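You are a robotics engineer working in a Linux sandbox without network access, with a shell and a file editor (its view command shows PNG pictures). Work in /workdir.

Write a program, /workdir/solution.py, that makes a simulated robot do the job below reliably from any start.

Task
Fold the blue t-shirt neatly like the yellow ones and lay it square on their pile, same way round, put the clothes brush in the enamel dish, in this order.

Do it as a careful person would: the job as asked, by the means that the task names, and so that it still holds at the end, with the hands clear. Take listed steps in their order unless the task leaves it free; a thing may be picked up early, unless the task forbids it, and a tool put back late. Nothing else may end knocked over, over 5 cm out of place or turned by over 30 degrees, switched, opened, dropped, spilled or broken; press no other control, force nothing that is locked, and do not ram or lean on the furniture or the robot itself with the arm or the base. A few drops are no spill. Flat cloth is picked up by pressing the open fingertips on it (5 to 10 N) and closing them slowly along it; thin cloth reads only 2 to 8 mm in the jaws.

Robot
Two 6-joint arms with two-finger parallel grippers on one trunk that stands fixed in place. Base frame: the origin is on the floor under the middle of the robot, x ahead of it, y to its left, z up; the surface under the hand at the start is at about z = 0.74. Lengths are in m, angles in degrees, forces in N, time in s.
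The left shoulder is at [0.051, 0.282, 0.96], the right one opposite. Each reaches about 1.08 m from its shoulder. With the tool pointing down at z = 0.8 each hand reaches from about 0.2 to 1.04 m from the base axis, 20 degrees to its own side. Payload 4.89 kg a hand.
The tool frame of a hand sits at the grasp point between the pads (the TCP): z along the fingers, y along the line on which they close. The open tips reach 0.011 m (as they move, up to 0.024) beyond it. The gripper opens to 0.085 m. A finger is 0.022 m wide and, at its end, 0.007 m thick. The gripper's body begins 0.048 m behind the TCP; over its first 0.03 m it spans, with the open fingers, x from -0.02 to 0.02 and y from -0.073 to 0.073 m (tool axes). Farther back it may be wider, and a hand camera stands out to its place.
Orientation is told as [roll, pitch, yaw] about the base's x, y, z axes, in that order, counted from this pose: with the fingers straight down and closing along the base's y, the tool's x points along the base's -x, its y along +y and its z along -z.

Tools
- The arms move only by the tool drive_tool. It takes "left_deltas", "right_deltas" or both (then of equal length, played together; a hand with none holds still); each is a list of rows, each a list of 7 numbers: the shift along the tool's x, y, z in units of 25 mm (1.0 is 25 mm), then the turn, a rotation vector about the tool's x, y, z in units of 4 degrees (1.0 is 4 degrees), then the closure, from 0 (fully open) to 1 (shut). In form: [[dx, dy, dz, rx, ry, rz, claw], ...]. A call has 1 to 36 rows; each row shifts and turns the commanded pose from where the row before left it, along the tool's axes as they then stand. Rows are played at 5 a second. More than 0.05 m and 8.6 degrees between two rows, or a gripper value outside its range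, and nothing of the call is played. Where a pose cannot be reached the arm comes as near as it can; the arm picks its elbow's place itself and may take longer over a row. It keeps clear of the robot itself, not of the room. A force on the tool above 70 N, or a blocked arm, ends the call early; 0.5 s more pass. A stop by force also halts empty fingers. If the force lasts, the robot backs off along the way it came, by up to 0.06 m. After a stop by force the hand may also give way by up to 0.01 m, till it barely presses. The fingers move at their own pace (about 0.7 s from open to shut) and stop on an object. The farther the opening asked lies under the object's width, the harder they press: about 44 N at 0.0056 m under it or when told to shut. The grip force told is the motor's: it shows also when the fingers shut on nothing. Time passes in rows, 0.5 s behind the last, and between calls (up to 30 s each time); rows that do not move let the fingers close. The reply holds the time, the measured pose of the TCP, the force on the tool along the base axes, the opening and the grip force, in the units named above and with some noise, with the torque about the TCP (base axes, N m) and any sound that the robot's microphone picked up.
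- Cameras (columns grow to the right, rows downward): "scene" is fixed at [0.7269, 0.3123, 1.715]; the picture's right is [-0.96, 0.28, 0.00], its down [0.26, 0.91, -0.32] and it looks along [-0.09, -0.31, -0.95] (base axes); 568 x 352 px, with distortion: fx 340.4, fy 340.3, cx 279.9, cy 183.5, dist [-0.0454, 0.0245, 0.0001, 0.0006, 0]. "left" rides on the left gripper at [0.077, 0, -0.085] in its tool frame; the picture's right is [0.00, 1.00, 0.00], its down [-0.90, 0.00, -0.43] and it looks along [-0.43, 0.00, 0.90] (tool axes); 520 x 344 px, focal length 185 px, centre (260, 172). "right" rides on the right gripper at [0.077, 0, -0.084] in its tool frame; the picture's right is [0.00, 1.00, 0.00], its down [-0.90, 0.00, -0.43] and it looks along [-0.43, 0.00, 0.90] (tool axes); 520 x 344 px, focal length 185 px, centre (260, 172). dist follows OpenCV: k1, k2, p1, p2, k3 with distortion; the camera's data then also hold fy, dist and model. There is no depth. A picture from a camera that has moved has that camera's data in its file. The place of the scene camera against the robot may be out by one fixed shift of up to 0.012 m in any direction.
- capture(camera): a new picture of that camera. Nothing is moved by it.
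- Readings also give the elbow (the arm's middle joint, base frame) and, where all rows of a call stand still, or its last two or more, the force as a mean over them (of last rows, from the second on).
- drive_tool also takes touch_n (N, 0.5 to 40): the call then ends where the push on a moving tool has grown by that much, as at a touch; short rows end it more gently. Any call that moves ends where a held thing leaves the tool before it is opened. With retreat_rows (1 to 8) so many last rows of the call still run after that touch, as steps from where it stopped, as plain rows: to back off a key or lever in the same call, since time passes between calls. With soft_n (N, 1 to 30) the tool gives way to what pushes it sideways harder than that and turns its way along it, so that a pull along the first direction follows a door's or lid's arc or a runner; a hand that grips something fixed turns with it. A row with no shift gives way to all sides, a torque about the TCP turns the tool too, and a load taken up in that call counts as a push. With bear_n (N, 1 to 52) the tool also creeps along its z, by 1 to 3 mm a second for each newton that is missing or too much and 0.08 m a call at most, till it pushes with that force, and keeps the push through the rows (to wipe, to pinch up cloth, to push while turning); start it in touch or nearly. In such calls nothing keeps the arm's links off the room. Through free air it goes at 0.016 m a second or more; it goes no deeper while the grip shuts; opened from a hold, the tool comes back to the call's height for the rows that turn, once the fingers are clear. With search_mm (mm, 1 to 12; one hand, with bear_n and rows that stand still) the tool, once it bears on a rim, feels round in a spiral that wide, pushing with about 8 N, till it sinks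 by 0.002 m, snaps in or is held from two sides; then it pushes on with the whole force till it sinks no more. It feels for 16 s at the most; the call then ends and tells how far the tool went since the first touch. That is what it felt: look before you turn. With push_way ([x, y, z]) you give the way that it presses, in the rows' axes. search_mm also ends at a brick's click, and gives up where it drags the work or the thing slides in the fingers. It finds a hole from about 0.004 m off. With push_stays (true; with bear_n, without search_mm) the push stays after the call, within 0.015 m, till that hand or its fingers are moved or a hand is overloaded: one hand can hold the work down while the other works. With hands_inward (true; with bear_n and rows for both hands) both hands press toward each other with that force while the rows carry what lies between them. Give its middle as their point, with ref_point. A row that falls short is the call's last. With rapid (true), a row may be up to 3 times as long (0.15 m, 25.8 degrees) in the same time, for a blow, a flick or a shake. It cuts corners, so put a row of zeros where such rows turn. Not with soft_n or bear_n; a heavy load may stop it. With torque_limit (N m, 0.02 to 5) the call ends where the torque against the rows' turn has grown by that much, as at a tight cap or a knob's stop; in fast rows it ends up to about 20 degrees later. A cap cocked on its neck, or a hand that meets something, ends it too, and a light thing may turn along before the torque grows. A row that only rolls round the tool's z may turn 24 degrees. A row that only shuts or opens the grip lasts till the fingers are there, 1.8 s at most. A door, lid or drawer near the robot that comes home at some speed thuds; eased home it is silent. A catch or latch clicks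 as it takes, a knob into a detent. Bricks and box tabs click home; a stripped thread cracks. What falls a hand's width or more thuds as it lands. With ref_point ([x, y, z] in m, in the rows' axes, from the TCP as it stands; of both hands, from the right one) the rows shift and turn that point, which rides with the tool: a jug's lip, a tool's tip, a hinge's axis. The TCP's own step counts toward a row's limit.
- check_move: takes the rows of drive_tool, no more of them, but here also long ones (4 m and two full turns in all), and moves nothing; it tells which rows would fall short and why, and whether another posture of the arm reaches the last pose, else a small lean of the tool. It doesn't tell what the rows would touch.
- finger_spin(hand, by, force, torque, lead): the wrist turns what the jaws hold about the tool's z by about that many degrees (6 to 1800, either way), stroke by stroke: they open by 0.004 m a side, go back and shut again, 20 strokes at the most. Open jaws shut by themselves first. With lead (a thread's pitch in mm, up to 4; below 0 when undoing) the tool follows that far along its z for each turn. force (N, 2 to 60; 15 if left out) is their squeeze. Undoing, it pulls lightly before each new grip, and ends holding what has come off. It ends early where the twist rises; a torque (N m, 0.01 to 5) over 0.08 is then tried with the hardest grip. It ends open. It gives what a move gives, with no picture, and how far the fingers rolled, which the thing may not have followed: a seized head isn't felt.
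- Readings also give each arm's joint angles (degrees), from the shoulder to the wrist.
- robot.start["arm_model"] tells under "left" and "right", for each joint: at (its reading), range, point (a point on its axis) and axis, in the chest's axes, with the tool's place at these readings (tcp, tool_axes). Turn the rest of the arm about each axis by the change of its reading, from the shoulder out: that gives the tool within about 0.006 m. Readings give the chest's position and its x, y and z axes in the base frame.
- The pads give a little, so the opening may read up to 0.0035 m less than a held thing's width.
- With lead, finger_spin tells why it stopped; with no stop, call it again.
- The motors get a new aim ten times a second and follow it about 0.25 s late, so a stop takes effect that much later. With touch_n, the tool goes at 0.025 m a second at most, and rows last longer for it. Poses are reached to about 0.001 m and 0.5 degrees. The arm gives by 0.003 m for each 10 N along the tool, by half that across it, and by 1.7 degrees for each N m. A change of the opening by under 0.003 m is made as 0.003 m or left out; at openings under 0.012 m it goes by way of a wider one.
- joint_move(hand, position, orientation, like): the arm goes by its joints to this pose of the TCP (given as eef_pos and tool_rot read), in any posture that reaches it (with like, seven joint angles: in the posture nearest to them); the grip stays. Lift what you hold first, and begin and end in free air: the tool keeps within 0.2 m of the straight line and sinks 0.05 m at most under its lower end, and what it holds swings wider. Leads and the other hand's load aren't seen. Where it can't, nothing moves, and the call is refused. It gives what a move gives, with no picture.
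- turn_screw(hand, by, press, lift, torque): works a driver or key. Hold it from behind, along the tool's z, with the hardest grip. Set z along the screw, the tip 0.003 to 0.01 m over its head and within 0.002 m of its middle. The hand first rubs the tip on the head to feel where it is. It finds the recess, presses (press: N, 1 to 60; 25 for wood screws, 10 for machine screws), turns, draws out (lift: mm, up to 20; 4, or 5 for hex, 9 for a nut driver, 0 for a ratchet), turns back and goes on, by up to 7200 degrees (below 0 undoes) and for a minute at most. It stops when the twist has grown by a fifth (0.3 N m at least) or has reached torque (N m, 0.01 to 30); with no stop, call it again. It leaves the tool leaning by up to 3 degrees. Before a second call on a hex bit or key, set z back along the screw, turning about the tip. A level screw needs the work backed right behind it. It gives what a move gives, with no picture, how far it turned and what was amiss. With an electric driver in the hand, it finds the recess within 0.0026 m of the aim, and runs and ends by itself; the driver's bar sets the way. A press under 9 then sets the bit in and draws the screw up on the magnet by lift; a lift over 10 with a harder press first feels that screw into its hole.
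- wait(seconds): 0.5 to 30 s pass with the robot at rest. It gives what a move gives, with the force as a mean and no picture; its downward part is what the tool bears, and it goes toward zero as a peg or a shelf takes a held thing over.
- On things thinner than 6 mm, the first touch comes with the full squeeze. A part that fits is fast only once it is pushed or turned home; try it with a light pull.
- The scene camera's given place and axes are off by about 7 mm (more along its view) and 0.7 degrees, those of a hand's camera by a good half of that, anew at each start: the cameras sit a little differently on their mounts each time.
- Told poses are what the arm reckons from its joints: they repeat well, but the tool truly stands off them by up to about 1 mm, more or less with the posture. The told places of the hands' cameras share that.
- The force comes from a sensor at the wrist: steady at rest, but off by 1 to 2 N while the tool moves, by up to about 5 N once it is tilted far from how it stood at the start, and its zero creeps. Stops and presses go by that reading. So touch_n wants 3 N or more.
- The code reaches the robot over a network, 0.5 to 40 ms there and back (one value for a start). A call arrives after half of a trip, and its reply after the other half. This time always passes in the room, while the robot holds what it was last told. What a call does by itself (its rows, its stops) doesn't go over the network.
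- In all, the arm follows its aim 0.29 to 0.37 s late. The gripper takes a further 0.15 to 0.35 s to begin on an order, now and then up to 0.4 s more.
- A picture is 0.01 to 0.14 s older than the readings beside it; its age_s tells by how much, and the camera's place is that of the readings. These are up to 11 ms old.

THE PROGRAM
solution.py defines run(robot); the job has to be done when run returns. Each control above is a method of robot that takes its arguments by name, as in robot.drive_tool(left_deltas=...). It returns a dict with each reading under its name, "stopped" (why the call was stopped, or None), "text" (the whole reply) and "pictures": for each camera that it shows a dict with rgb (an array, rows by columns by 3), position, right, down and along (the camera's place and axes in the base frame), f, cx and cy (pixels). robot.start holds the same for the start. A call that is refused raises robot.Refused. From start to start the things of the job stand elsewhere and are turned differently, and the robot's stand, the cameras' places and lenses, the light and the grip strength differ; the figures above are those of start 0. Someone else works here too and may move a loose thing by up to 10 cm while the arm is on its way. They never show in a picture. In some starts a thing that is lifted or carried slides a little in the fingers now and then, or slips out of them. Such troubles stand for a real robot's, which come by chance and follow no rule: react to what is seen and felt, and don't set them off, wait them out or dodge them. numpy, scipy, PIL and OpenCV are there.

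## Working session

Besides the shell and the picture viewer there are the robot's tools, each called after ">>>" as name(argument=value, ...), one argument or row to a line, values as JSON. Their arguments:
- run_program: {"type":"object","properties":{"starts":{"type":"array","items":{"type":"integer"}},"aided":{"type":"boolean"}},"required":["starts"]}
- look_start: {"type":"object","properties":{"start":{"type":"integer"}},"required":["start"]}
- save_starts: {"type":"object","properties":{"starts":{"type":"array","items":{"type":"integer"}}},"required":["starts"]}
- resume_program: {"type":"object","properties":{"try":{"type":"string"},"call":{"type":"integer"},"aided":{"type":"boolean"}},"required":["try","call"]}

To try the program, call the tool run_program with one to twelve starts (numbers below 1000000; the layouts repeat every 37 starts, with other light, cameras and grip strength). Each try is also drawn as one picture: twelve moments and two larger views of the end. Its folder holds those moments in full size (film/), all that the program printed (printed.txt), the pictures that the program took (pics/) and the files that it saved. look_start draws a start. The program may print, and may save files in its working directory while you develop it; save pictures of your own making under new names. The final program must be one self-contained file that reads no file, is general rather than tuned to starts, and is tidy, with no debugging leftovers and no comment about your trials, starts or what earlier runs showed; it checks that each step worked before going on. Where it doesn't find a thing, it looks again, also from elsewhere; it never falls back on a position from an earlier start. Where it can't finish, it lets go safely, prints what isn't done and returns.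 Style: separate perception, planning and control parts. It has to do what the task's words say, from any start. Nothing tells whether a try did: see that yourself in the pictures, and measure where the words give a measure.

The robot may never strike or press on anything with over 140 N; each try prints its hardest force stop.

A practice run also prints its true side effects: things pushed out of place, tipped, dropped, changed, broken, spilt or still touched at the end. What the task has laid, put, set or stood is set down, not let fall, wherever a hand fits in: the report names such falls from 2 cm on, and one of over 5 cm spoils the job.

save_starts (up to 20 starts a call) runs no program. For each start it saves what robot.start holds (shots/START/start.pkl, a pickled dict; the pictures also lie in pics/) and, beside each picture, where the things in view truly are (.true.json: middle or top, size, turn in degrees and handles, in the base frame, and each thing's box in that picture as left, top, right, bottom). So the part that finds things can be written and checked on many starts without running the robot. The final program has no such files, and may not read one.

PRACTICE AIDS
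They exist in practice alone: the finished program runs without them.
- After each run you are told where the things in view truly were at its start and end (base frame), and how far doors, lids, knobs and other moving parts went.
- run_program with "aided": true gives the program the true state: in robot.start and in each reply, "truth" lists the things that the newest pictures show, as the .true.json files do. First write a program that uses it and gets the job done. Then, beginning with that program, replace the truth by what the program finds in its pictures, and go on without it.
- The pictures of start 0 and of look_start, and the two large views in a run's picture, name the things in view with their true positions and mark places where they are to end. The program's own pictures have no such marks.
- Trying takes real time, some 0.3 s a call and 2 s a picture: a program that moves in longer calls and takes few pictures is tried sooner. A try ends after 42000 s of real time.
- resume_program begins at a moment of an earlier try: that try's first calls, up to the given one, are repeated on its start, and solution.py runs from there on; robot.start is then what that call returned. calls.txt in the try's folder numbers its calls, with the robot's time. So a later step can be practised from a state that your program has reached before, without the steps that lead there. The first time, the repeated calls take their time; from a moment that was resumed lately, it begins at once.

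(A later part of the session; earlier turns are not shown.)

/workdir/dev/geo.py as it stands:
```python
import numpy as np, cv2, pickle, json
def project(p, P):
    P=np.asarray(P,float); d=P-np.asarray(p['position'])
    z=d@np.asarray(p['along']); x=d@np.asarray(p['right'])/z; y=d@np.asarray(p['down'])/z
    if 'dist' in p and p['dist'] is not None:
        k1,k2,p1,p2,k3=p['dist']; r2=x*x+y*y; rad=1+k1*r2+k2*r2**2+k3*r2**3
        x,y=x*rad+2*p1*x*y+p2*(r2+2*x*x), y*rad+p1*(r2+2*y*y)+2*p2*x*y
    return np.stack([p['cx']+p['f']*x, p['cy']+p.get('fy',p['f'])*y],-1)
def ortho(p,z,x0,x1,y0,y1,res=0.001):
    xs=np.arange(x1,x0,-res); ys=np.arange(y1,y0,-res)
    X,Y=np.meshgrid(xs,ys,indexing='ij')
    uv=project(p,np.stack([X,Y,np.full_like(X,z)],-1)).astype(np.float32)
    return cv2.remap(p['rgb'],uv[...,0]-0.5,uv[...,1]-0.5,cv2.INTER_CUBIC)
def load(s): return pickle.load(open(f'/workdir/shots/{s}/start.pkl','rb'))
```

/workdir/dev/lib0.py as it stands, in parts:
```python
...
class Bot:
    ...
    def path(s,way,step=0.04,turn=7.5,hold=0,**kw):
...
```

View /workdir/view/a.png

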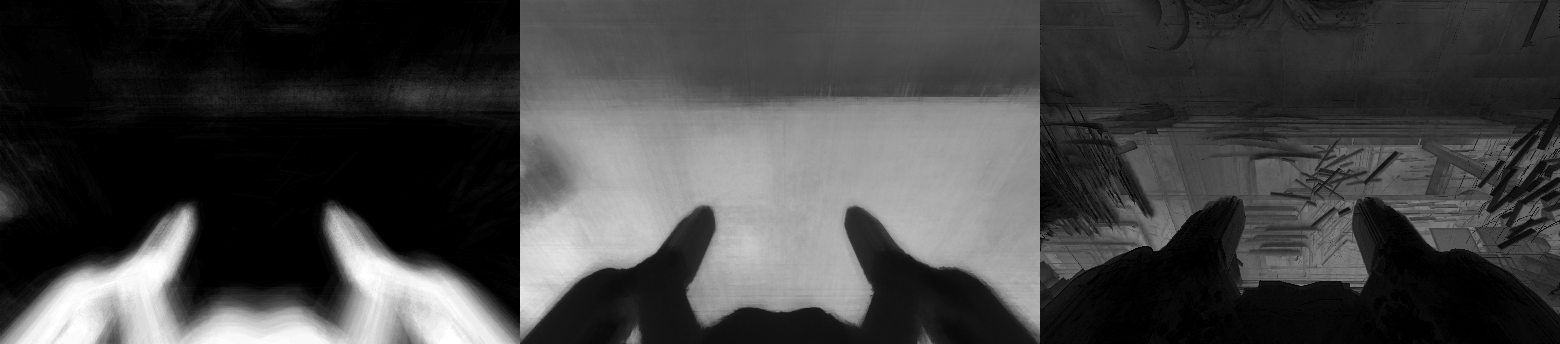

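```bash
cd /workdir; cat > dev/t_cal.py <<'E'
import sys; sys.path.insert(0,'dev')
from geo import *
from scipy.spatial.transform import Rotation as Ro
def tips(rgb):
    v=cv2.GaussianBlur(rgb.max(2).astype(np.float32),(0,0),0.7)
    out=[]
    for sgn in (-1,1):
        win=v[180:250,260+45:260+110] if sgn>0 else v[180:250,260-110:260-45][:,::-1]
        w=cv2.resize(win,None,fx=4,fy=4,interpolation=cv2.INTER_LINEAR)
        lo,hi=np.percentile(w,12),np.percentile(w,60)
        m=(w<lo+0.5*(hi-lo)).astype(np.uint8)
        m=cv2.morphologyEx(m,cv2.MORPH_OPEN,np.ones((9,9),np.uint8))
        n,l=cv2.connectedComponents(m); k=np.bincount(l[-1][l[-1]>0]).argmax()
        r,c=np.nonzero(l==k)
        out+=[180+r.min()/4,260+sgn*(45+c.min()/4)]
    return np.array(out)
A=[];E=[]
for s in range(37):
    d=load(s)
    for h in ('left','right'):
        A.append(tips(d['pictures'][h]['rgb']))
A=np.array(A); np.set_printoptions(precision=1,suppress=True,linewidth=200)
print(np.median(A,0),A.std(0)); print(A[:,0]-A[:,2]); print(A[:,3]-A[:,1])
E
python3 dev/t_cal.py
```

```text
[205.5 196.  205.4 324.4] [4.2 7.6 4.2 5.3]
[ 0.5  0.8 -0.5  1.  -0.8 -0.8  0.5 -1.2  0.   0.5 -0.2  0.  -0.8  0.8 -0.2  0.2  0.2 -0.5  0.5  0.5 -1.   0.5 -1.  -0.5 -0.2 -1.  -1.  -1.   1.  -0.8 -0.5  0.2 -0.5  0.   0.8 -1.2 -0.5 -0.2  0.2
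  0.8  0.   0.2  1.   0.5  1.2  0.2  0.  -0.8 -0.2  1.   1.   0.5 -0.2  0.   1.5  0.8 -0.2  0.5 -0.5  0.2 -0.2  0.5  1.5  0.  -0.8  0.2 -1.5 -0.2  0.8  0.   0.2 -0.5  0.   0.5]
[133.  128.2 126.5 134.8 133.5 127.8 120.2 119.2 123.5 124.5 131.2 127.  132.  133.2 128.  111.2 126.5 129.  117.  112.2 133.5 127.5 127.2 108.2 129.5 133.5 133.  120.8 141.2 106.8 126.8 114.  131.2
 126.2 127.  121.  129.5 129.5 128.5 127.  128.5 102.2 121.  123.2 131.  120.5 130.  128.2 131.5 140.  119.5 133.5 130.8 135.2 135.8 121.  133.2 128.  122.  142.2 126.8 115.  135.  123.  125.8 126.2
 135.5 135.  133.2 121.8 125.2 140.5 133.  132.5]
```

```bash
cd /workdir; python3 -c "
import sys; sys.path.insert(0,'dev')
from geo import *
ims=[]
for s,h in ((0,'left'),(0,'right'),(7,'right'),(9,'right'),(11,'right'),(14,'right'),(20,'right'),(14,'left'),(29,'right')):
    im=load(s)['pictures'][h]['rgb'][185:265,150:370]
    im=(255*(im/255.)**0.6).astype(np.uint8)
    ims.append(cv2.resize(im,None,fx=2.5,fy=2.5,interpolation=cv2.INTER_CUBIC))
cv2.imwrite('view/a.png',np.vstack([np.hstack(ims[k:k+3]) for k in (0,3,6)])[...,::-1])
"
```

```text
(no output)
```

View /workdir/view/a.png

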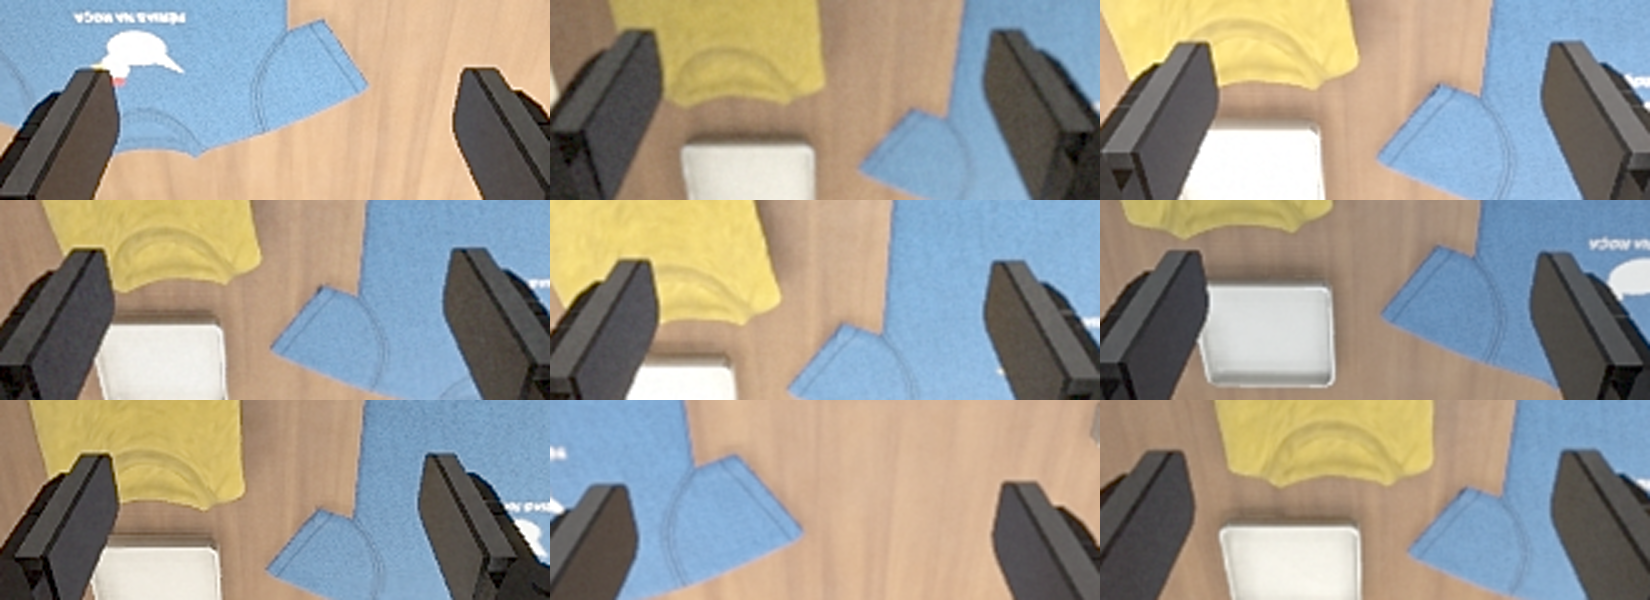

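```bash
cd /workdir; mkdir -p src; cat > src/a_head.py <<'E'
"""Fold the blue t-shirt, lay it on the pile of yellow ones, put the brush in the dish.

The shirt stays face up throughout. Both hands pinch a fold line and lift it until the flap
hangs; laying the line down again puts the flap underneath. After both sides, the strip is
lifted by its middle, so that it hangs in half, and is laid out on the pile.
"""
from dataclasses import dataclass

import cv2
import numpy as np
from scipy import ndimage, optimize
from scipy.spatial.transform import Rotation

HANDS = ("left", "right")
UP = np.array([0.0, 0.0, 1.0])
TOOL_DOWN = np.diag([-1.0, 1.0, -1.0])

TABLE_Z = 0.74              # first guess; it is then measured by touch
FULL_OPENING = 0.0852
FINGER_HALF_WIDTH = 0.011
TIP_LENGTH = 0.024          # from the TCP to the tips of nearly shut fingers
CAMERA_MOUNT = np.array([0.077, 0.0, -0.0845])
BRUSH_SIZE = np.array([0.09, 0.034, 0.03])
DISH_HEIGHT = 0.02


class Unfinished(Exception):
    """A step of the job cannot be carried out."""


def unit(angle):
    return np.array([np.cos(angle), np.sin(angle)])


def wrap(angle, period=2 * np.pi):
    return (angle + period / 2) % period - period / 2


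def tool_axes(roll_pitch_yaw):
    return Rotation.from_euler("xyz", roll_pitch_yaw, degrees=True).as_matrix() @ TOOL_DOWN


@dataclass
class Frame:
    """A place and heading on the table: u runs along the heading, v to its left."""
    origin: np.ndarray
    heading: float

    @property
    def axes(self):
        return np.array([unit(self.heading), unit(self.heading + np.pi / 2)])

    def world(self, u, v):
        return self.origin + np.array([u, v]) @ self.axes

    def local(self, points):
        return (np.asarray(points) - self.origin) @ self.axes.T


E
cat > src/b_perc.py <<'E'
# ---------------------------------------------------------------------------- perception

CELL = 0.002
MAP_X = np.arange(0.35, 1.25, CELL)
MAP_Y = np.arange(-0.65, 0.90, CELL)
GRIPPER_IN_PICTURE = np.array([
    (-260, 172), (-260, 150), (-180, 86), (-135, 76), (-84, 22), (-58, 22), (-52, 55), (-74, 112),
    (-60, 128), (-50, 112), (50, 112), (60, 128), (74, 112), (52, 55), (58, 22), (84, 22),
    (135, 76), (180, 86), (260, 150), (260, 172)]) / 185.0


def sample(image, pixels):
    """Values of a one-channel image at (column, row) places."""
    return ndimage.map_coordinates(image, [pixels[..., 1] - 0.5, pixels[..., 0] - 0.5],
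                                   order=1, mode="nearest")


def cell_points(mask):
    rows, columns = np.nonzero(mask)
    return np.column_stack([MAP_X[rows], MAP_Y[columns]])


def blobs(mask, least_area):
    """The filled connected parts of a map mask, largest first."""
    mask = cv2.morphologyEx(mask.astype(np.uint8), cv2.MORPH_OPEN, np.ones((3, 3), np.uint8))
    contours = cv2.findContours(mask, cv2.RETR_EXTERNAL, cv2.CHAIN_APPROX_SIMPLE)[0]
    return [cv2.drawContours(np.zeros_like(mask), [contour], -1, 1, -1) > 0
            for contour in sorted(contours, key=cv2.contourArea, reverse=True)
            if cv2.contourArea(contour) * CELL ** 2 >= least_area]


class View:
    """One picture with its camera."""

    def __init__(self, picture, on_hand, shift=0.0):
        self.rgb = np.asarray(picture["rgb"], np.float32)
        self.on_hand = on_hand
        self.position = np.asarray(picture["position"], float) + shift
        self.axes = np.array([picture["right"], picture["down"], picture["along"]], float)
        self.focal = np.array([picture["f"], picture.get("fy", picture["f"])], float)
        self.centre = np.array([picture["cx"], picture["cy"]], float)
        self.dist = picture.get("dist")
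        self.free = np.ones(self.rgb.shape[:2], np.float32)
        if on_hand:
            hidden = GRIPPER_IN_PICTURE * self.focal + self.centre
            cv2.fillPoly(self.free, [hidden.round().astype(np.int32)], 0)

    def project(self, points):
        seen = (np.asarray(points) - self.position) @ self.axes.T
        depth = np.maximum(seen[..., 2], 1e-3)
        x, y = seen[..., 0] / depth, seen[..., 1] / depth
        if self.dist is not None:
            k1, k2, p1, p2, k3 = self.dist
            r2 = np.minimum(x * x + y * y, 4.0)
            radial = 1 + r2 * (k1 + r2 * (k2 + r2 * k3))
            x, y = (x * radial + 2 * p1 * x * y + p2 * (r2 + 2 * x * x),
                    y * radial + 2 * p2 * x * y + p1 * (r2 + 2 * y * y))
        return np.stack([x, y], -1) * self.focal + self.centre

    def top_view(self, z):
        """The picture as a map of the level plane at height z, and the cells that it shows."""
        x, y = np.meshgrid(MAP_X, MAP_Y, indexing="ij")
        pixels = (self.project(np.stack([x, y, np.full_like(x, z)], -1)) - 0.5).astype(np.float32)
        colours = cv2.remap(self.rgb, pixels, None, cv2.INTER_LINEAR)
        return colours, cv2.remap(self.free, pixels, None, cv2.INTER_LINEAR) > 0.99


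def mount_offset(view, axes):
    """How far a hand camera sits off its told place (tool axes), from the open fingertips."""
    brightness = np.log(cv2.GaussianBlur(view.rgb.max(2), (0, 0), 1.0) + 25)
    x, inner, outer, z = FINGER_HALF_WIDTH, FULL_OPENING / 2, FULL_OPENING / 2 + 0.007, 0.011
    corners = np.array([(x, outer, z), (x, inner, z), (-x, inner, z), (-x, inner, z - 0.025)])
    steps = np.linspace(0.15, 0.85, 6)[:, None]
    to_camera = view.axes @ axes

    def in_picture(points):
        seen = points @ to_camera.T
        return seen[..., :2] / seen[..., 2:] * view.focal + view.centre

    points, normals = [], []
    for side in (1, -1):
        outline = corners * [1, side, 1] - CAMERA_MOUNT
        for a, b in zip(outline, outline[1:]):
            along = in_picture(b) - in_picture(a)
            points.append(a + steps * (b - a))
            normals += [side * np.array([-along[1], along[0]]) / np.hypot(*along)] * len(steps)
    points, normals = np.vstack(points), 1.5 * np.array(normals)

    def contrast(offset):
        pixels = in_picture(points - offset[..., None, :])
        step = sample(brightness, pixels + normals) - sample(brightness, pixels - normals)
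        return np.tanh(step / 0.6).mean(-1)

    span = np.linspace(-0.009, 0.009, 15)
    grid = np.stack(np.meshgrid(span, span, span), -1).reshape(-1, 3)
    best = grid[contrast(grid).argmax()]
    fine = best + grid / 6
    scores = contrast(fine)
    return fine[scores.argmax()] if scores.max() > 0.4 else None


def shares(colours):
    return np.moveaxis(colours / (colours.sum(-1, keepdims=True) + 12), -1, 0)


def is_blue(colours):
    red, green, blue = shares(colours)
    core = (blue - red > 0.19) & (blue - green > 0.07) & (colours[..., 2] > 55)
    core = cv2.morphologyEx(core.astype(np.uint8), cv2.MORPH_OPEN, np.ones((3, 3), np.uint8))
    return (cv2.dilate(core, np.ones((5, 5), np.uint8)) > 0) & (blue - red > 0.05)


def is_yellow(colours):
    red, green, blue = shares(colours)
    return (green - blue > 0.19) & (red - green < 0.45 * (green - blue)) & (red > 0.9 * green)


def is_white(colours, shown):
    level = np.percentile(colours.max(-1)[shown], 60)
    return (colours.min(-1) > 0.72 * colours.max(-1)) & (colours.min(-1) > 0.7 * level)


def fully_shown(mask, shown):
    return not (ndimage.binary_dilation(mask, iterations=2) & ~shown).any()


def fit_line(along, across):
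    """Slope and offset of a straight line through most of the points."""
    keep = np.ones(len(along), bool)
    for _ in range(4):
        slope, offset = np.polyfit(along[keep], across[keep], 1)
        error = np.abs(across - slope * along - offset)
        keep = error <= max(np.percentile(error, 70), CELL)
    return slope, offset


def edge_line(along, across, low, high, side):
    """The line fitted to a blob's greatest (side 1) or least (-1) 'across' from low to high."""
    inside = (along >= low) & (along <= high)
    bins = ((along[inside] - low) / (2 * CELL)).astype(int)
    used = np.unique(bins)
    edge = side * (np.array(ndimage.maximum(side * across[inside], bins, used)) + CELL / 2)
    return fit_line(low + (used + 0.5) * 2 * CELL, edge)


@dataclass
class Garment:
    """A garment's outline. Its frame lies on the middle of the lower edge, headed to the collar."""
    frame: Frame
    points: np.ndarray
    width: float
    length: float
    taper: float
    whole: bool

    @property
    def middle(self):
        return self.frame.world(self.length / 2, 0)

    def top_at(self, v):
        u, across = self.frame.local(self.points).T
        near = np.abs(across - v) < 0.006
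        return u[near].max() if near.any() else 0.0

    def reach(self, side):
        """How far it spreads to the left (1) or the right (-1), sleeve included."""
        return (side * self.frame.local(self.points)[:, 1]).max()


def measure_garment(mask, shown, heading, straight):
    """Fit the lower edge, and the sides over the share 'straight' of the length."""
    points = cell_points(mask)
    frame = Frame(points.mean(0), heading)
    for _ in range(3):
        u, v = frame.local(points).T
        low, length = np.percentile(u, 0.2), np.ptp(u)
        left, right = (edge_line(u, v, low + 0.12 * length, low + straight * length, side)
                       for side in (1, -1))
        width = np.polyval(np.subtract(left, right), low + straight * length / 2)
        slope, offset = np.add(left, right) / 2
        centre = slope * low + offset
        foot = np.polyval(edge_line(v, u, centre - 0.35 * width, centre + 0.35 * width, -1), centre)
        frame = Frame(frame.world(foot, slope * foot + offset), frame.heading + np.arctan(slope))
    length = np.percentile(frame.local(points)[:, 0], 99.9) + CELL
    return Garment(frame, points, width, length, left[0] - right[0], fully_shown(mask, shown))


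def box_of(mask):
    """Middle, side lengths and heading (of the first side) of the least box round a mask."""
    centre, size, angle = cv2.minAreaRect(cell_points(mask).astype(np.float32))
    return np.array(centre), np.array(size) + CELL, np.radians(angle)


def blue_mask(view, z):
    colours, shown = view.top_view(z)
    found = blobs(is_blue(colours) & shown, 0.012)
    return (found[0] if found else None), shown


def open_heading(mask):
    """The way from hem to collar of a spread shirt: along its mirror line, toward the sleeves."""
    points = cell_points(mask)[::5]
    points -= points.mean(0)
    centre = cell_points(mask).mean(0)

    def symmetry(angle):
        normal = unit(angle + np.pi / 2)
        mirrored = centre + points - 2 * np.outer(points @ normal, normal)
        cells = (mirrored - [MAP_X[0], MAP_Y[0]]) / CELL
        return ndimage.map_coordinates(mask.astype(np.uint8), cells.T, order=0).mean()

    heading = max(np.radians(np.arange(-90, 90, 2.0)), key=symmetry)
    u, v = Frame(np.zeros(2), heading).local(points).T
    return heading if np.ptp(v[u > 0]) > np.ptp(v[u < -0.05]) else heading + np.pi


def find_shirt(view, z, heading=None):
    mask, shown = blue_mask(view, z)
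    if mask is None:
        return None
    return measure_garment(mask, shown, open_heading(mask) if heading is None else heading, 0.5)


def find_pile(view, z):
    """The top folded shirt; its collar end is the one whose edge is not straight."""
    colours, shown = view.top_view(z)
    found = blobs(is_yellow(colours) & shown, 0.012)
    if not found:
        return None
    _, size, angle = box_of(found[0])
    heading = angle if size[0] > size[1] else angle + np.pi / 2
    ways = [measure_garment(found[0], shown, heading + turn, 0.8) for turn in (0, np.pi)]

    def collar_dip(pile):
        tips = [max(pile.top_at(side * v) for v in (0.04, 0.05, 0.06)) for side in (1, -1)]
        return np.mean(tips) - pile.top_at(0)

    return max(ways, key=collar_dip)


@dataclass
class Thing:
    frame: Frame
    whole: bool = True


def find_dish(view, table_z):
    """The white, square, hand-sized thing on the table."""
    colours, shown = view.top_view(table_z + DISH_HEIGHT)
    for mask in blobs(is_white(colours, shown) & shown, 0.009):
        centre, size, angle = box_of(mask)
        if 0.11 < size.min() and size.max() < 0.17 and mask.sum() * CELL ** 2 > 0.85 * size.prod():
            return Thing(Frame(centre, angle), fully_shown(mask, shown))
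    return None


E
cat > dev/t_perc.py <<'E'
import sys,time; sys.path.insert(0,'dev')
from geo import load; import json
exec(open('src/a_head.py').read()+open('src/b_perc.py').read())
np.set_printoptions(precision=1,suppress=True,linewidth=200)
def T(s,name):
    for c in ('scene','left','right'):
        r=[t for t in json.load(open(f'shots/{s}/pics/000_{c}.true.json'))['things'] if name in t['name']]
        if r: return sorted(r,key=lambda t:-t.get('centre',[0,0,0])[2])[0]
def views(s):
    d=load(s); V={}
    for h in HANDS:
        A=tool_axes(d[h+'_tool_rot']); v=View(d['pictures'][h],True); o=mount_offset(v,A)
        V[h]=View(d['pictures'][h],True,A@o if o is not None else 0); V[h+'0']=v; V[h+'o']=o
    V['scene']=View(d['pictures']['scene'],False); return V
if __name__=='__main__':
  E={k:[] for k in ('hem','hem0','off','pile','pile0','dish','sshirt','spile','sdish')}
  for s in range(37):
    V=views(s); t=T(s,'blue'); hem=np.mean(t['own_corners'][:2],0)[:2]; tp=T(s,'yellow'); td=T(s,'dish'); td=np.array(td.get('top',td.get('centre')))[:2]
    for h in HANDS:
        if V[h+'o'] is None: print('nooff',s,h)
        else: E['off'].append(V[h+'o']*1e3)
    for k in ('','0'):
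      for h in HANDS:
        g=find_shirt(V[h+k],0.743,0.0)
        if g and abs(g.width-.333)<.015 and abs(g.taper)<0.03: E['hem'+k].append([*(g.frame.origin-hem)*1e3,np.degrees(g.frame.heading),g.width*1e3])
      p=find_pile(V['right'+k],0.782)
      if p.whole: E['pile'+k].append([*(p.middle-tp['centre'][:2])*1e3,np.degrees(wrap(p.frame.heading))-tp['yaw']-90,p.width*1e3,p.length*1e3])
    d=find_dish(V['right'],0.74)
    if d and d.whole: E['dish'].append((d.frame.origin-td)*1e3)
    g=find_shirt(V['scene'],0.743); E['sshirt'].append([*(g.frame.origin-hem)*1e3,np.degrees(wrap(g.frame.heading)),g.width*1e3,g.length*1e3])
    p=find_pile(V['scene'],0.782)
    if p: E['spile'].append([*(p.middle-tp['centre'][:2])*1e3,np.degrees(wrap(p.frame.heading))-tp['yaw']-90,p.width*1e3,p.length*1e3])
    d=find_dish(V['scene'],0.74)
    if d: E['sdish'].append((d.frame.origin-td)*1e3)
    else: print('nodish',s)
  for k,v in E.items():
    v=np.array(v); print(k,len(v),'med',np.median(v,0),'sd',v.std(0),'min',v.min(0),'max',v.max(0))
E
time python3 dev/t_perc.py
```

```text
hem 60 med [ -2.   -0.2  -0.  328.5] sd [1.9 3.5 0.4 2.8] min [ -5.9  -9.1  -1.3 321.3] max [  4.7   9.2   0.9 336. ]
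hem0 59 med [ -0.    0.   -0.  330.2] sd [3.3 5.7 0.4 5.1] min [ -8.  -14.8  -0.8 319.8] max [  8.1   9.4   1.  343.9]
off 74 med [1.  0.1 1.8] sd [2.8 2.6 4.7] min [-5.4 -5.1 -7.9] max [ 7.1  6.  10.5]
pile 7 med [ -6.   -0.9   0.9 166.2 206. ] sd [4.8 1.3 0.7 2.5 3.1] min [-17.2  -2.8  -0.7 163.  197.8] max [ -3.9   1.7   1.7 171.2 207.4]
pile0 7 med [ -6.4   1.8   1.  168.8 208.2] sd [5.1 2.3 0.7 3.6 3.4] min [-18.3  -4.1  -0.6 162.8 201.3] max [ -3.6   3.    1.6 172.5 210. ]
dish 11 med [-8.6  0. ] sd [5.1 2.4] min [-20.   -4.9] max [-1.  4.]
sshirt 37 med [  1.8  -0.5   0.  330.5 441.3] sd [9.8 9.8 0.6 2.6 5.8] min [-27.2 -16.6  -1.1 324.1 420.7] max [ 12.   25.9   1.  337.9 450.2]
spile 32 med [  4.3   1.5   0.4 169.3 217.5] sd [12.2 12.5 31.4  8.  12.3] min [ -17.2  -13.  -179.2  125.8  155.6] max [ 40.   44.    1.9 174.3 230.6]
sdish 37 med [-1.  1.] sd [ 9.6 10.7] min [-26. -15.] max [14. 26.]
real	0m17.300s
user	0m16.521s
sys	0m1.816s
```

```bash
cd /workdir; sed -i 's/CAMERA_MOUNT = .*/CAMERA_MOUNT = np.array([0.078, 0.0, -0.083])/' src/a_head.py; cat > dev/t2.py <<'E'
from t_perc import *
ims=[]
for s,c in ((36,'right'),(12,'right'),(1,'right'),(0,'left'),(6,'scene'),(9,'scene'),(14,'scene'),(13,'scene')):
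    V=views(s); v=V[c]; col,sh=v.top_view(0.782); tp=T(s,'yellow'); p=find_pile(v,0.782)
    K=3; im=cv2.resize(col.clip(0,255).astype(np.uint8),None,fx=K,fy=K,interpolation=cv2.INTER_CUBIC)
    px=lambda q:(int(((q[1]-MAP_Y[0])/CELL+.5)*K),int(((q[0]-MAP_X[0])/CELL+.5)*K))
    F=Frame(np.array(tp['centre'][:2]),np.radians(tp['yaw']+90))
    cv2.polylines(im,[np.array([px(F.world(a*.1145,b*.0945)) for a,b in ((1,1),(1,-1),(-1,-1),(-1,1))])],True,(255,0,0))
    m=cv2.resize(is_yellow(col).astype(np.uint8),None,fx=K,fy=K,interpolation=0)
    cv2.drawContours(im,cv2.findContours(m,0,1)[0],-1,(0,255,255))
    x,y=px(tp['centre']); im=np.pad(im,((300,300),(300,300),(0,0)))[y+300-220:y+300+220,x+300-200:x+300+200]
    ims.append(im[::-1,::-1])
cv2.imwrite('view/a.png',np.vstack([np.hstack(ims[k:k+4]) for k in (0,4)])[...,::-1])
E
PYTHONPATH=dev python3 dev/t2.py
```

```text
Traceback (most recent call last):
  File "/workdir/dev/t2.py", line 1, in <module>
    from t_perc import *
  File "/workdir/dev/t_perc.py", line 2, in <module>
    from geo import load; import json
    ^^^^^^^^^^^^^^^^^^^^
  File "/workdir/dev/geo.py", line 1, in <module>
    import numpy as np, cv2, pickle, json
ModuleNotFoundError: No module named 'cv2'
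```

View /workdir/view/a.png

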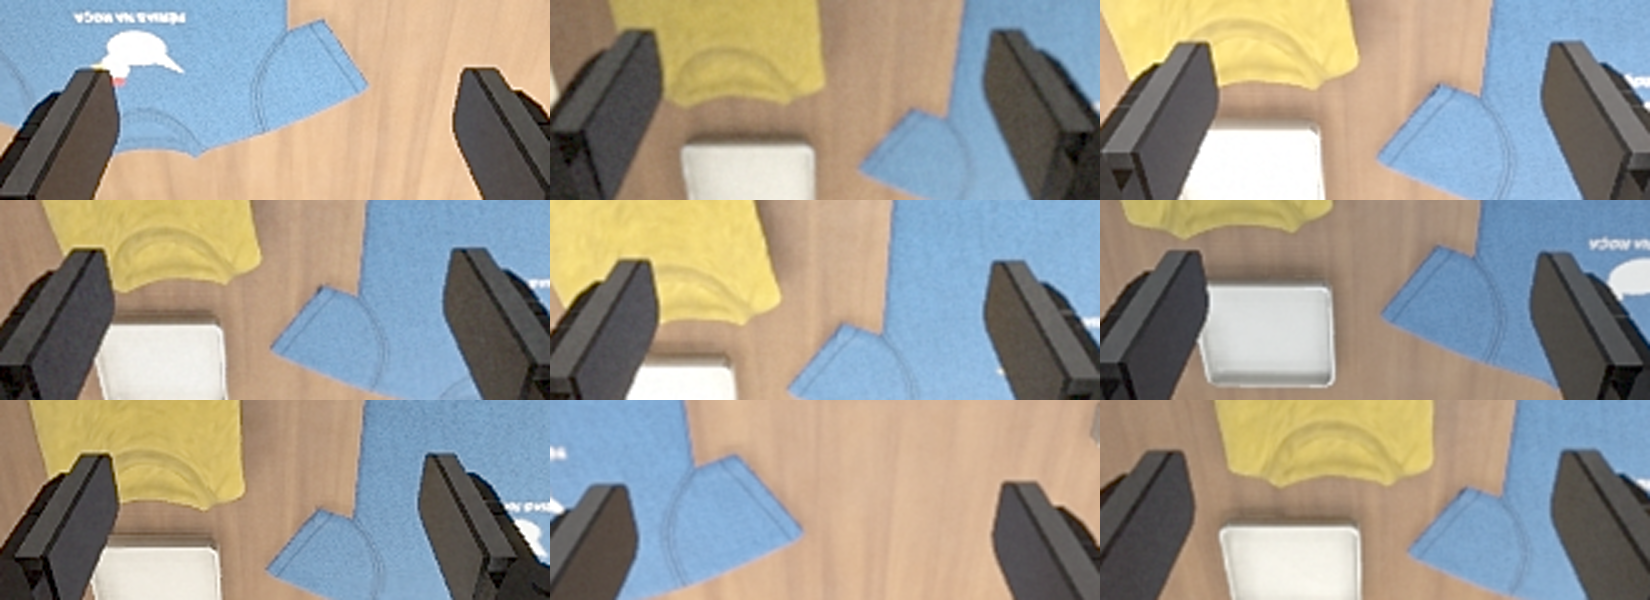

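```bash
cd /workdir; python3 dev/t2.py
```

```text
(no output)
```

View /workdir/view/a.png

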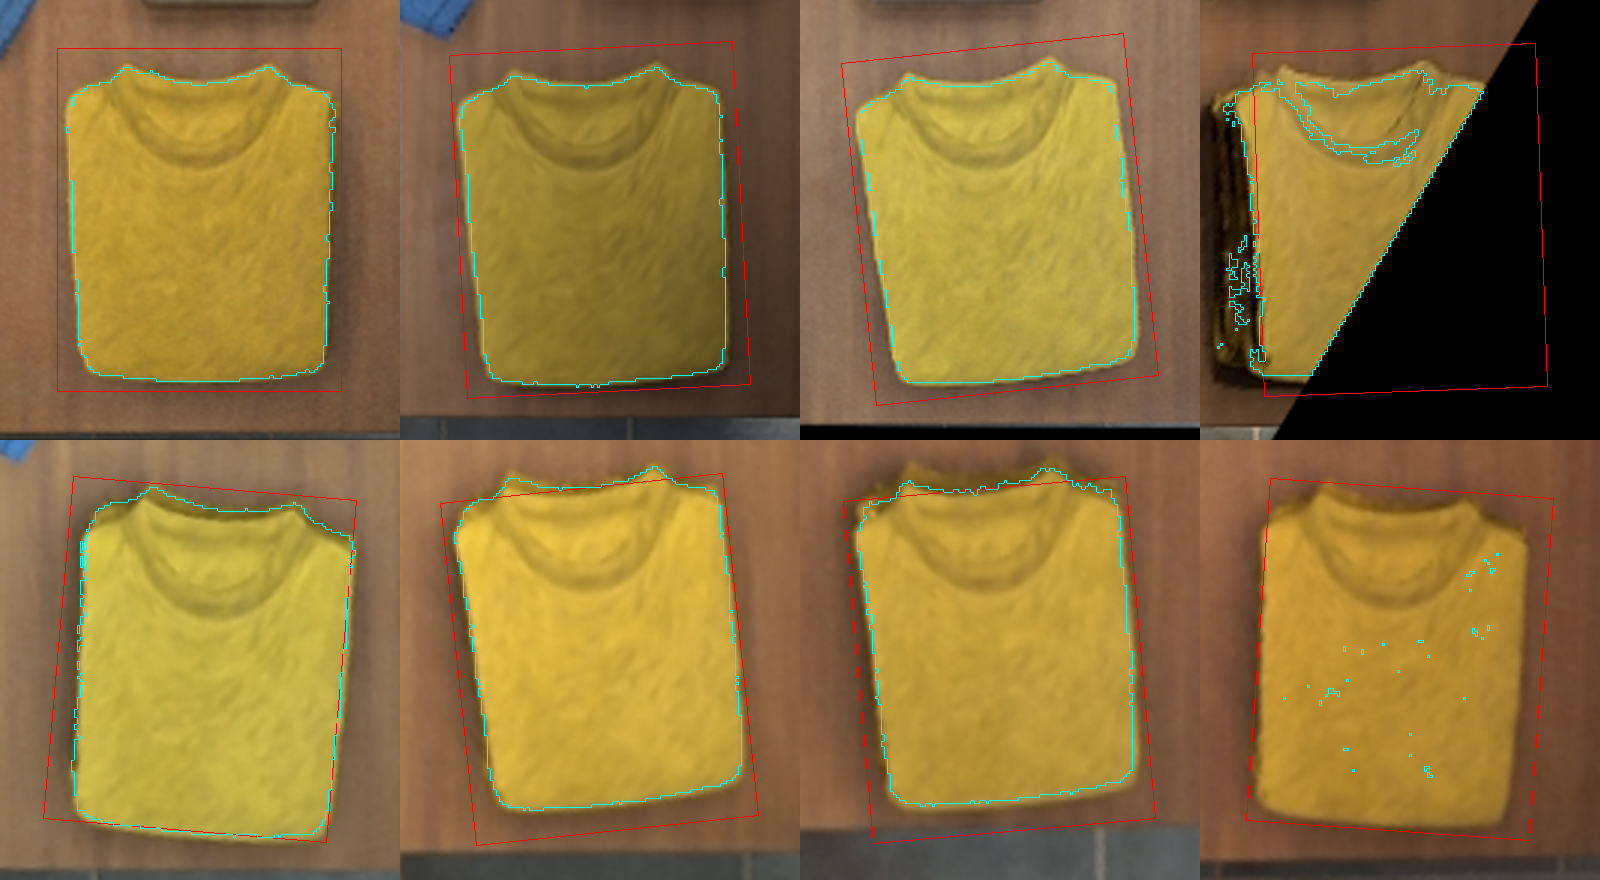

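```bash
cd /workdir; python3 - <<'E'
s=open('src/b_perc.py').read()
a=s.index('def shares(colours)'); b=s.index('def fully_shown')
s=s[:a]+'''class TopView:
    """A level plane as a camera shows it, with colours told against the table's own."""

    def __init__(self, view, z):
        colours, self.shown = view.map_of(z)
        logs = np.log(colours + 8)
        red, green, blue = np.moveaxis(logs, -1, 0)
        wood = self.shown & (red - green > 0.15) & (green - blue > 0.1) & (green - blue < 0.7)
        if wood.sum() > 100:
            logs -= np.median(logs[wood], axis=0)
        self.red, self.green, self.blue = np.moveaxis(logs, -1, 0)

    def blue_cells(self):
        blueness = self.blue - self.red
        core = (blueness > 1.2) & (self.blue - self.green > 0.55) & (self.blue > -0.3) & self.shown
        core = ndimage.binary_opening(core, iterations=1)
        return ndimage.binary_dilation(core, iterations=3) & (blueness > 0.8) & self.shown

    def yellow_cells(self):
        return (self.green - self.blue > 0.33) & (self.green - self.red > 0.06) & self.shown

    def white_cells(self):
        blueness = self.blue - self.red
        return (blueness > 0.3) & (blueness < 1.1) & (self.red > -0.2) & self.shown

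    def wood_cells(self):
        return (np.abs(self.blue - self.red - 0.05) < 0.25) & (np.abs(self.green - self.red) < 0.16)


'''+s[b:]
s=s.replace('def top_view(self, z)','def map_of(self, z)')
s=s.replace('''def blue_mask(view, z):
    colours, shown = view.top_view(z)
    found = blobs(is_blue(colours) & shown, 0.012)
    return (found[0] if found else None), shown


''','')
s=s.replace('''    mask, shown = blue_mask(view, z)
    if mask is None:
        return None
    return measure_garment(mask, shown, open_heading(mask) if heading is None else heading, 0.5)
''','''    top = TopView(view, z)
    found = blobs(top.blue_cells(), 0.012)
    if not found:
        return None
    heading = open_heading(found[0]) if heading is None else heading
    return measure_garment(found[0], top.shown, heading, 0.5)
''')
s=s.replace('''    colours, shown = view.top_view(z)
    found = blobs(is_yellow(colours) & shown, 0.012)''','''    top = TopView(view, z)
    found = blobs(top.yellow_cells(), 0.012)''').replace("measure_garment(found[0], shown, heading + turn","measure_garment(found[0], top.shown, heading + turn")
s=s.replace('''    colours, shown = view.top_view(table_z + DISH_HEIGHT)
    for mask in blobs(is_white(colours, shown) & shown, 0.009):''','''    top = TopView(view, table_z + DISH_HEIGHT)
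    for mask in blobs(top.white_cells(), 0.009):''').replace("Thing(Frame(centre, angle), fully_shown(mask, shown))","Thing(Frame(centre, angle), fully_shown(mask, top.shown))")
s+='''def brush_patches():
    """Sample points (u, v) on the brush's back: its face, and just in and outside each edge."""
    half_length, half_width = BRUSH_SIZE[:2] / 2
    along, across = np.linspace(-0.036, 0.036, 10), np.linspace(-0.01, 0.01, 4)
    face = np.stack(np.meshgrid(along, across), -1).reshape(-1, 2)
    edges = []
    for side in (1, -1):
        edges.append([np.column_stack([along, np.full(10, side * (half_width + gap))])
                      for gap in (-0.003, 0.003)])
        edges.append([np.column_stack([np.full(4, side * (half_length + gap)), across])
                      for gap in (-0.003, 0.003)])
    return face, edges


def find_brush(view, table_z, near=None, within=0.16):
    """The pale wooden back of the brush: an oblong of its size that stands out on all sides."""
    top = TopView(view, table_z + BRUSH_SIZE[2] - 0.002)
    light = cv2.GaussianBlur(top.red + top.green, (0, 0), 0.7) / 2
    wood = (top.wood_cells() & top.shown).astype(np.float32)
    face, edges = brush_patches()
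    corner = np.array([MAP_X[0], MAP_Y[0]])

    def score(poses):
        def read(image, patch):
            cos, sin = np.cos(poses[:, 2:]), np.sin(poses[:, 2:])
            x = poses[:, :1] + cos * patch[:, 0] - sin * patch[:, 1] - corner[0]
            y = poses[:, 1:2] + sin * patch[:, 0] + cos * patch[:, 1] - corner[1]
            return ndimage.map_coordinates(image, [x / CELL, y / CELL], order=1)

        steps = np.array([np.tanh((read(light, inner) - read(light, outer)) / 0.25).mean(1)
                          for inner, outer in edges])
        on_face = read(light, face)
        return ((steps.mean(0) + steps.min(0)) / 2 - 2 * on_face.std(1)
                - 2 * (1 - read(wood, face).mean(1)) + np.minimum(on_face.mean(1), 0))

    woody = cv2.blur(wood, (9, 9)) > 0.9
    standing_out = cv2.blur(light, (9, 9)) - cv2.blur(light, (31, 31))
    standing_out = np.where(woody, standing_out, 0)
    peaks = (standing_out == ndimage.maximum_filter(standing_out, 21)) & (standing_out > 0.02)
    seeds = cell_points(peaks)[np.argsort(-standing_out[peaks])]
    if near is not None:
        seeds = seeds[np.linalg.norm(seeds - near, axis=1) < within]

    best, best_score = None, 0.3
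    for seed in seeds[:12]:
        pose = np.append(seed, 0.0)
        for reach, turn, count in ((0.036, np.pi / 2, 19), (0.005, 0.16, 7), (0.0015, 0.04, 7)):
            span = np.linspace(-1, 1, count)
            grid = np.stack(np.meshgrid(span, span, span), -1).reshape(-1, 3)
            poses = pose + grid * [reach, reach, turn]
            scores = score(poses)
            pose = poses[scores.argmax()]
        if scores.max() > best_score:
            best, best_score = pose, scores.max()
    return None if best is None else Thing(Frame(best[:2], best[2]), best_score)


'''
open('src/b_perc.py','w').write(s)
t=open('dev/t_perc.py').read()
t=t.replace("0.782","0.771").replace("'sdish')}","'sdish','brush','sbrush')}").replace("  for k,v in E.items():","""    tb=T(s,'brush')
    for k,c in (('brush','left'),('sbrush','scene')):
        t0=time.time(); b=find_brush(V[c],0.74)
        if b is None: print('nobrush',s,c); continue
        e=(b.frame.origin-tb['centre'][:2])*1e3
        if np.hypot(*e)>40: print('wrong',s,c,b.frame.origin*1e3,b.whole); continue
        E[k].append([*e,np.degrees(wrap(b.frame.heading-np.radians(tb['yaw']+90),np.pi)),b.whole*100,(time.time()-t0)*1e3])
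  for k,v in E.items():""")
open('dev/t_perc.py','w').write(t)
E
time python3 dev/t_perc.py
```

```text
nobrush 0 left
nobrush 0 scene
nobrush 1 scene
nobrush 4 left
nobrush 4 scene
nobrush 5 scene
nobrush 6 scene
nobrush 7 scene
nobrush 8 left
nobrush 8 scene
nobrush 9 left
nobrush 9 scene
wrong 10 scene [1161.7 -329.8] 0.3028451
nobrush 11 left
nobrush 12 left
wrong 12 scene [1036.2 -519. ] 0.38672376
nobrush 13 left
wrong 13 scene [826. 681.] 0.30446008
nobrush 14 scene
nobrush 15 left
nobrush 15 scene
nobrush 16 left
nobrush 16 scene
nobrush 18 scene
nobrush 19 left
nobrush 20 left
nobrush 20 scene
nobrush 21 left
nobrush 21 scene
nobrush 22 scene
nobrush 23 left
nobrush 23 scene
wrong 24 left [604.5 758.3] 0.31908497
wrong 24 scene [1044.8  136.5] 0.33804503
nobrush 25 left
nobrush 25 scene
nobrush 26 left
nobrush 26 scene
nobrush 27 left
wrong 27 scene [1131.7  518.7] 0.40115646
nobrush 28 left
nobrush 28 scene
nobrush 29 left
wrong 29 scene [1003.7  248.5] 0.33707094
wrong 30 scene [1175.5  339.8] 0.31145307
nobrush 31 left
nobrush 31 scene
nobrush 32 scene
nobrush 33 scene
nobrush 34 left
wrong 34 scene [1053.   278.8] 0.34811038
nobrush 35 scene
nobrush 36 left
nobrush 36 scene
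hem 57 med [ -0.   -0.5  -0.  329. ] sd [1.9 3.1 0.5 2.8] min [ -4.   -9.8  -0.9 320.2] max [  5.9   7.5   1.4 335.9]
hem0 55 med [ -0.    0.   -0.1 329.9] sd [3.3 5.9 0.4 4.9] min [ -7.8 -15.4  -1.1 318.5] max [  8.5  11.1   0.9 340.9]
off 74 med [-0.1  0.1  0.4] sd [2.8 2.6 4.8] min [-6.9 -5.1 -9.6] max [ 6.   6.  10.5]
pile 8 med [ -2.9  -0.4   0.7 175.5 216. ] sd [2.2 1.3 0.4 1.4 1. ] min [ -6.6  -2.9  -0.1 172.3 213.5] max [ -0.7   1.4   1.2 177.  217. ]
pile0 8 med [ -4.4   1.7   0.7 177.5 218.1] sd [2.5 1.2 0.3 3.7 3.7] min [ -9.3  -0.3   0.3 169.2 210.7] max [ -1.4   2.8   1.3 179.9 221.4]
dish 12 med [-3.5 -0. ] sd [3.1 2.2] min [-8. -5.] max [3. 4.]
sshirt 37 med [  2.2  -1.3   0.  329.9 440. ] sd [9.7 9.7 0.5 2.4 5.6] min [-26.5 -16.6  -1.  324.1 420.5] max [ 14.   24.7   0.9 335.4 448.8]
spile 33 med [  0.   -1.8   1.  174.  218.6] sd [12.3 11.2 43.   2.4 11.5] min [ -23.4  -16.4 -179.4  166.5  155.1] max [ 37.1  25.5 169.3 177.5 224.4]
sdish 37 med [-0.   1.2] sd [ 9.7 10.7] min [-26. -14.] max [14. 26.]
brush 15 med [ -1.8  -0.2  -0.3  74.9 419.5] sd [ 1.5  2.1  1.5 11.8 18.3] min [ -3.2  -4.5  -3.8  40.7 401.2] max [  2.3   4.2   1.3  82.1 462.4]
sbrush 5 med [ -3.5   1.    0.   77.2 425.9] sd [ 7.9 10.2  0.9  5.  17.5] min [-11.3 -19.3  -1.8  72.5 420.9] max [  8.2   5.8   0.8  85.9 467.8]
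real	0m48.513s
user	0m47.281s
sys	0m2.501s
```

```bash
cd /workdir; cat > dev/t3.py <<'E'
from t_perc import *
ims=[]
for s,c in [(s,'left') for s in (0,4,8,9,11,12,13,15)]+[(s,'scene') for s in (0,1,4,5,6,7,8,9)]:
    V=views(s); v=V[c]; col,sh=v.map_of(0.768); tp=T(s,'brush'); top=TopView(v,0.768)
    i,j=int((tp['centre'][0]-MAP_X[0])/CELL),int((tp['centre'][1]-MAP_Y[0])/CELL)
    w=np.s_[i-2:i+3,j-2:j+3]
    print(s,c,np.array([top.red[w].mean(),top.green[w].mean(),top.blue[w].mean()])*100)
    ims.append(cv2.resize(col[i-40:i+40,j-40:j+40].clip(0,255).astype(np.uint8),(200,200),interpolation=cv2.INTER_CUBIC)[::-1,::-1])
cv2.imwrite('view/a.png',np.vstack([np.hstack(ims[k:k+8]) for k in (0,8)])[...,::-1])
E
python3 dev/t3.py
```

```text
0 left [25.2 31.9 35.8]
4 left [29.8 36.1 34.9]
8 left [25.5 31.3 33.8]
9 left [18.  37.3 40.3]
11 left [20.3 28.2 31.3]
12 left [26.9 32.7 33.4]
13 left [27.5 33.9 35.9]
15 left [24.6 30.5 34.5]
0 scene [41.5 49.6 51.3]
1 scene [25.5 30.9 32.9]
4 scene [23.3 29.4 25.7]
5 scene [15.3 21.8 17.3]
6 scene [26.5 32.3 31.9]
7 scene [23.2 28.1 27.7]
8 scene [29.9 35.2 35.7]
9 scene [32.1 41.1 43.5]
```

View /workdir/view/a.png

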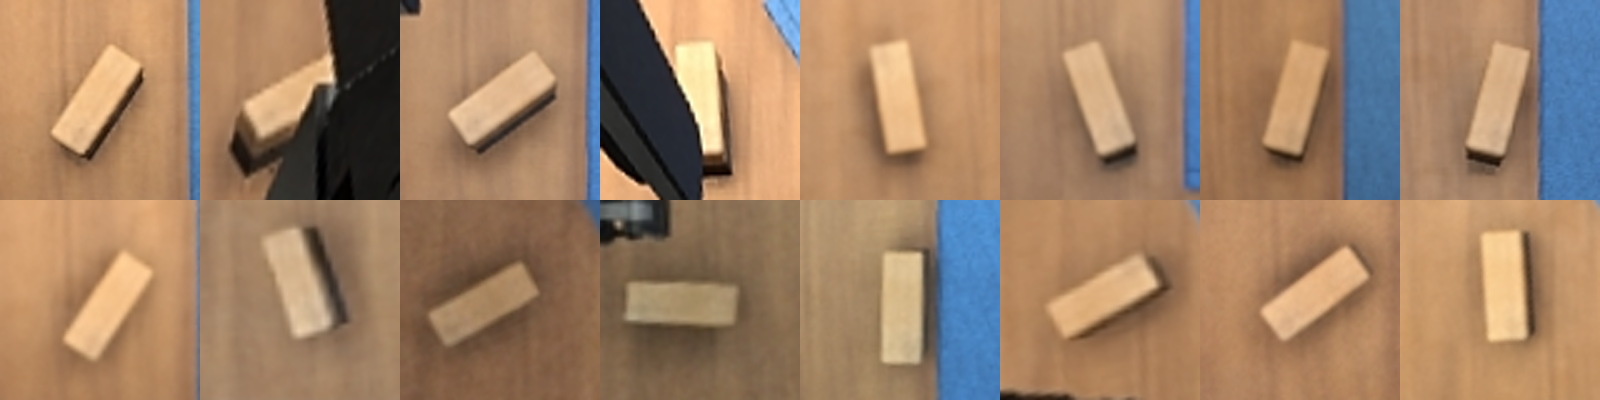

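```bash
cd /workdir; python3 - <<'E'
s=open('src/b_perc.py').read()
s=s.replace('''    standing_out = cv2.blur(light, (9, 9)) - cv2.blur(light, (31, 31))
    standing_out = np.where(woody, standing_out, 0)
    peaks = (standing_out == ndimage.maximum_filter(standing_out, 21)) & (standing_out > 0.02)
''','''    standing_out = cv2.morphologyEx(light, cv2.MORPH_TOPHAT, np.ones((25, 25), np.uint8))
    standing_out = np.where(woody, cv2.blur(standing_out * wood * (light > -0.1), (15, 15)), 0)
    peaks = (standing_out == ndimage.maximum_filter(standing_out, 31)) & (standing_out > 0.06)
''').replace("best, best_score = None, 0.3","best, best_score = None, 0.42").replace("seeds[:12]","seeds[:8]").replace("((0.036, np.pi / 2, 19)","((0.032, np.pi / 2, 17)")
open('src/b_perc.py','w').write(s)
E
time python3 dev/t_perc.py | grep -E "brush|wrong"
```

```text
nobrush 1 scene
nobrush 2 left
nobrush 4 left
nobrush 6 scene
nobrush 7 left
nobrush 7 scene
nobrush 8 left
nobrush 9 left
nobrush 9 scene
nobrush 17 left
nobrush 19 left
nobrush 22 left
nobrush 24 left
nobrush 25 left
nobrush 26 left
nobrush 30 scene
nobrush 36 left
brush 25 med [ -1.   -0.2  -0.3  75.  236.6] sd [ 1.4  2.   1.3  7.3 14.4] min [ -3.2  -4.7  -3.9  44.7 209.2] max [  2.8   4.2   1.8  82.2 266.2]
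sbrush 32 med [  0.8  -1.8  -0.6  81.6 253.7] sd [ 9.   9.8  1.   5.2 17.2] min [-24.  -19.2  -2.7  67.  211.3] max [ 10.2  20.8   1.3  88.1 276.7]
real	0m35.720s
user	0m33.959s
sys	0m2.519s
```

```bash
cd /workdir; python3 - <<'E'
s=open('src/b_perc.py').read()
a=s.index("    woody = cv2.blur(wood"); 
s=s[:a]+'''    standing_out = cv2.morphologyEx(light, cv2.MORPH_TOPHAT, np.ones((25, 25), np.uint8))
    likely = cv2.blur(wood * (standing_out > 0.08) * (light > -0.1), (9, 9)) > 0.85
    lattice = np.zeros_like(likely)
    lattice[::2, ::2] = True
    seeds = cell_points(likely & lattice)
    if near is not None:
        seeds = seeds[np.linalg.norm(seeds - near, axis=1) < within]
    if not len(seeds):
        return None
    headings = np.radians(np.arange(0, 180, 10))
    poses = np.column_stack([np.repeat(seeds, len(headings), 0), np.tile(headings, len(seeds))])
    span = np.linspace(-1, 1, 7)
    nudges = np.stack(np.meshgrid(span, span, span), -1).reshape(-1, 3)
    for size in (1.0, 0.3):
        poses = poses[score(poses).argmax()] + size * nudges * [0.004, 0.004, 0.12]
    scores = score(poses)
    x, y, heading = poses[scores.argmax()]
    return Thing(Frame(np.array([x, y]), heading), scores.max()) if scores.max() > 0.45 else None


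'''
open('src/b_perc.py','w').write(s)
E
time python3 dev/t_perc.py | grep -E "brush|wrong"
```

```text
nobrush 1 left
nobrush 2 left
nobrush 4 left
nobrush 9 left
nobrush 26 left
brush 32 med [-1.7 -0.2 -0.1 75.2 64.8] sd [ 1.7  1.7  1.2  6.3 17.9] min [-5.3 -3.7 -3.4 46.3 41.6] max [  2.7   4.    1.7  82.1 113.6]
sbrush 37 med [ 2.3 -3.  -0.4 81.5 95.4] sd [ 9.   9.4  0.9  5.5 20. ] min [-23.9 -19.3  -2.7  66.7  49.4] max [ 11.3  21.1   1.1  88.3 127.7]
real	0m20.798s
user	0m19.541s
sys	0m2.492s
```

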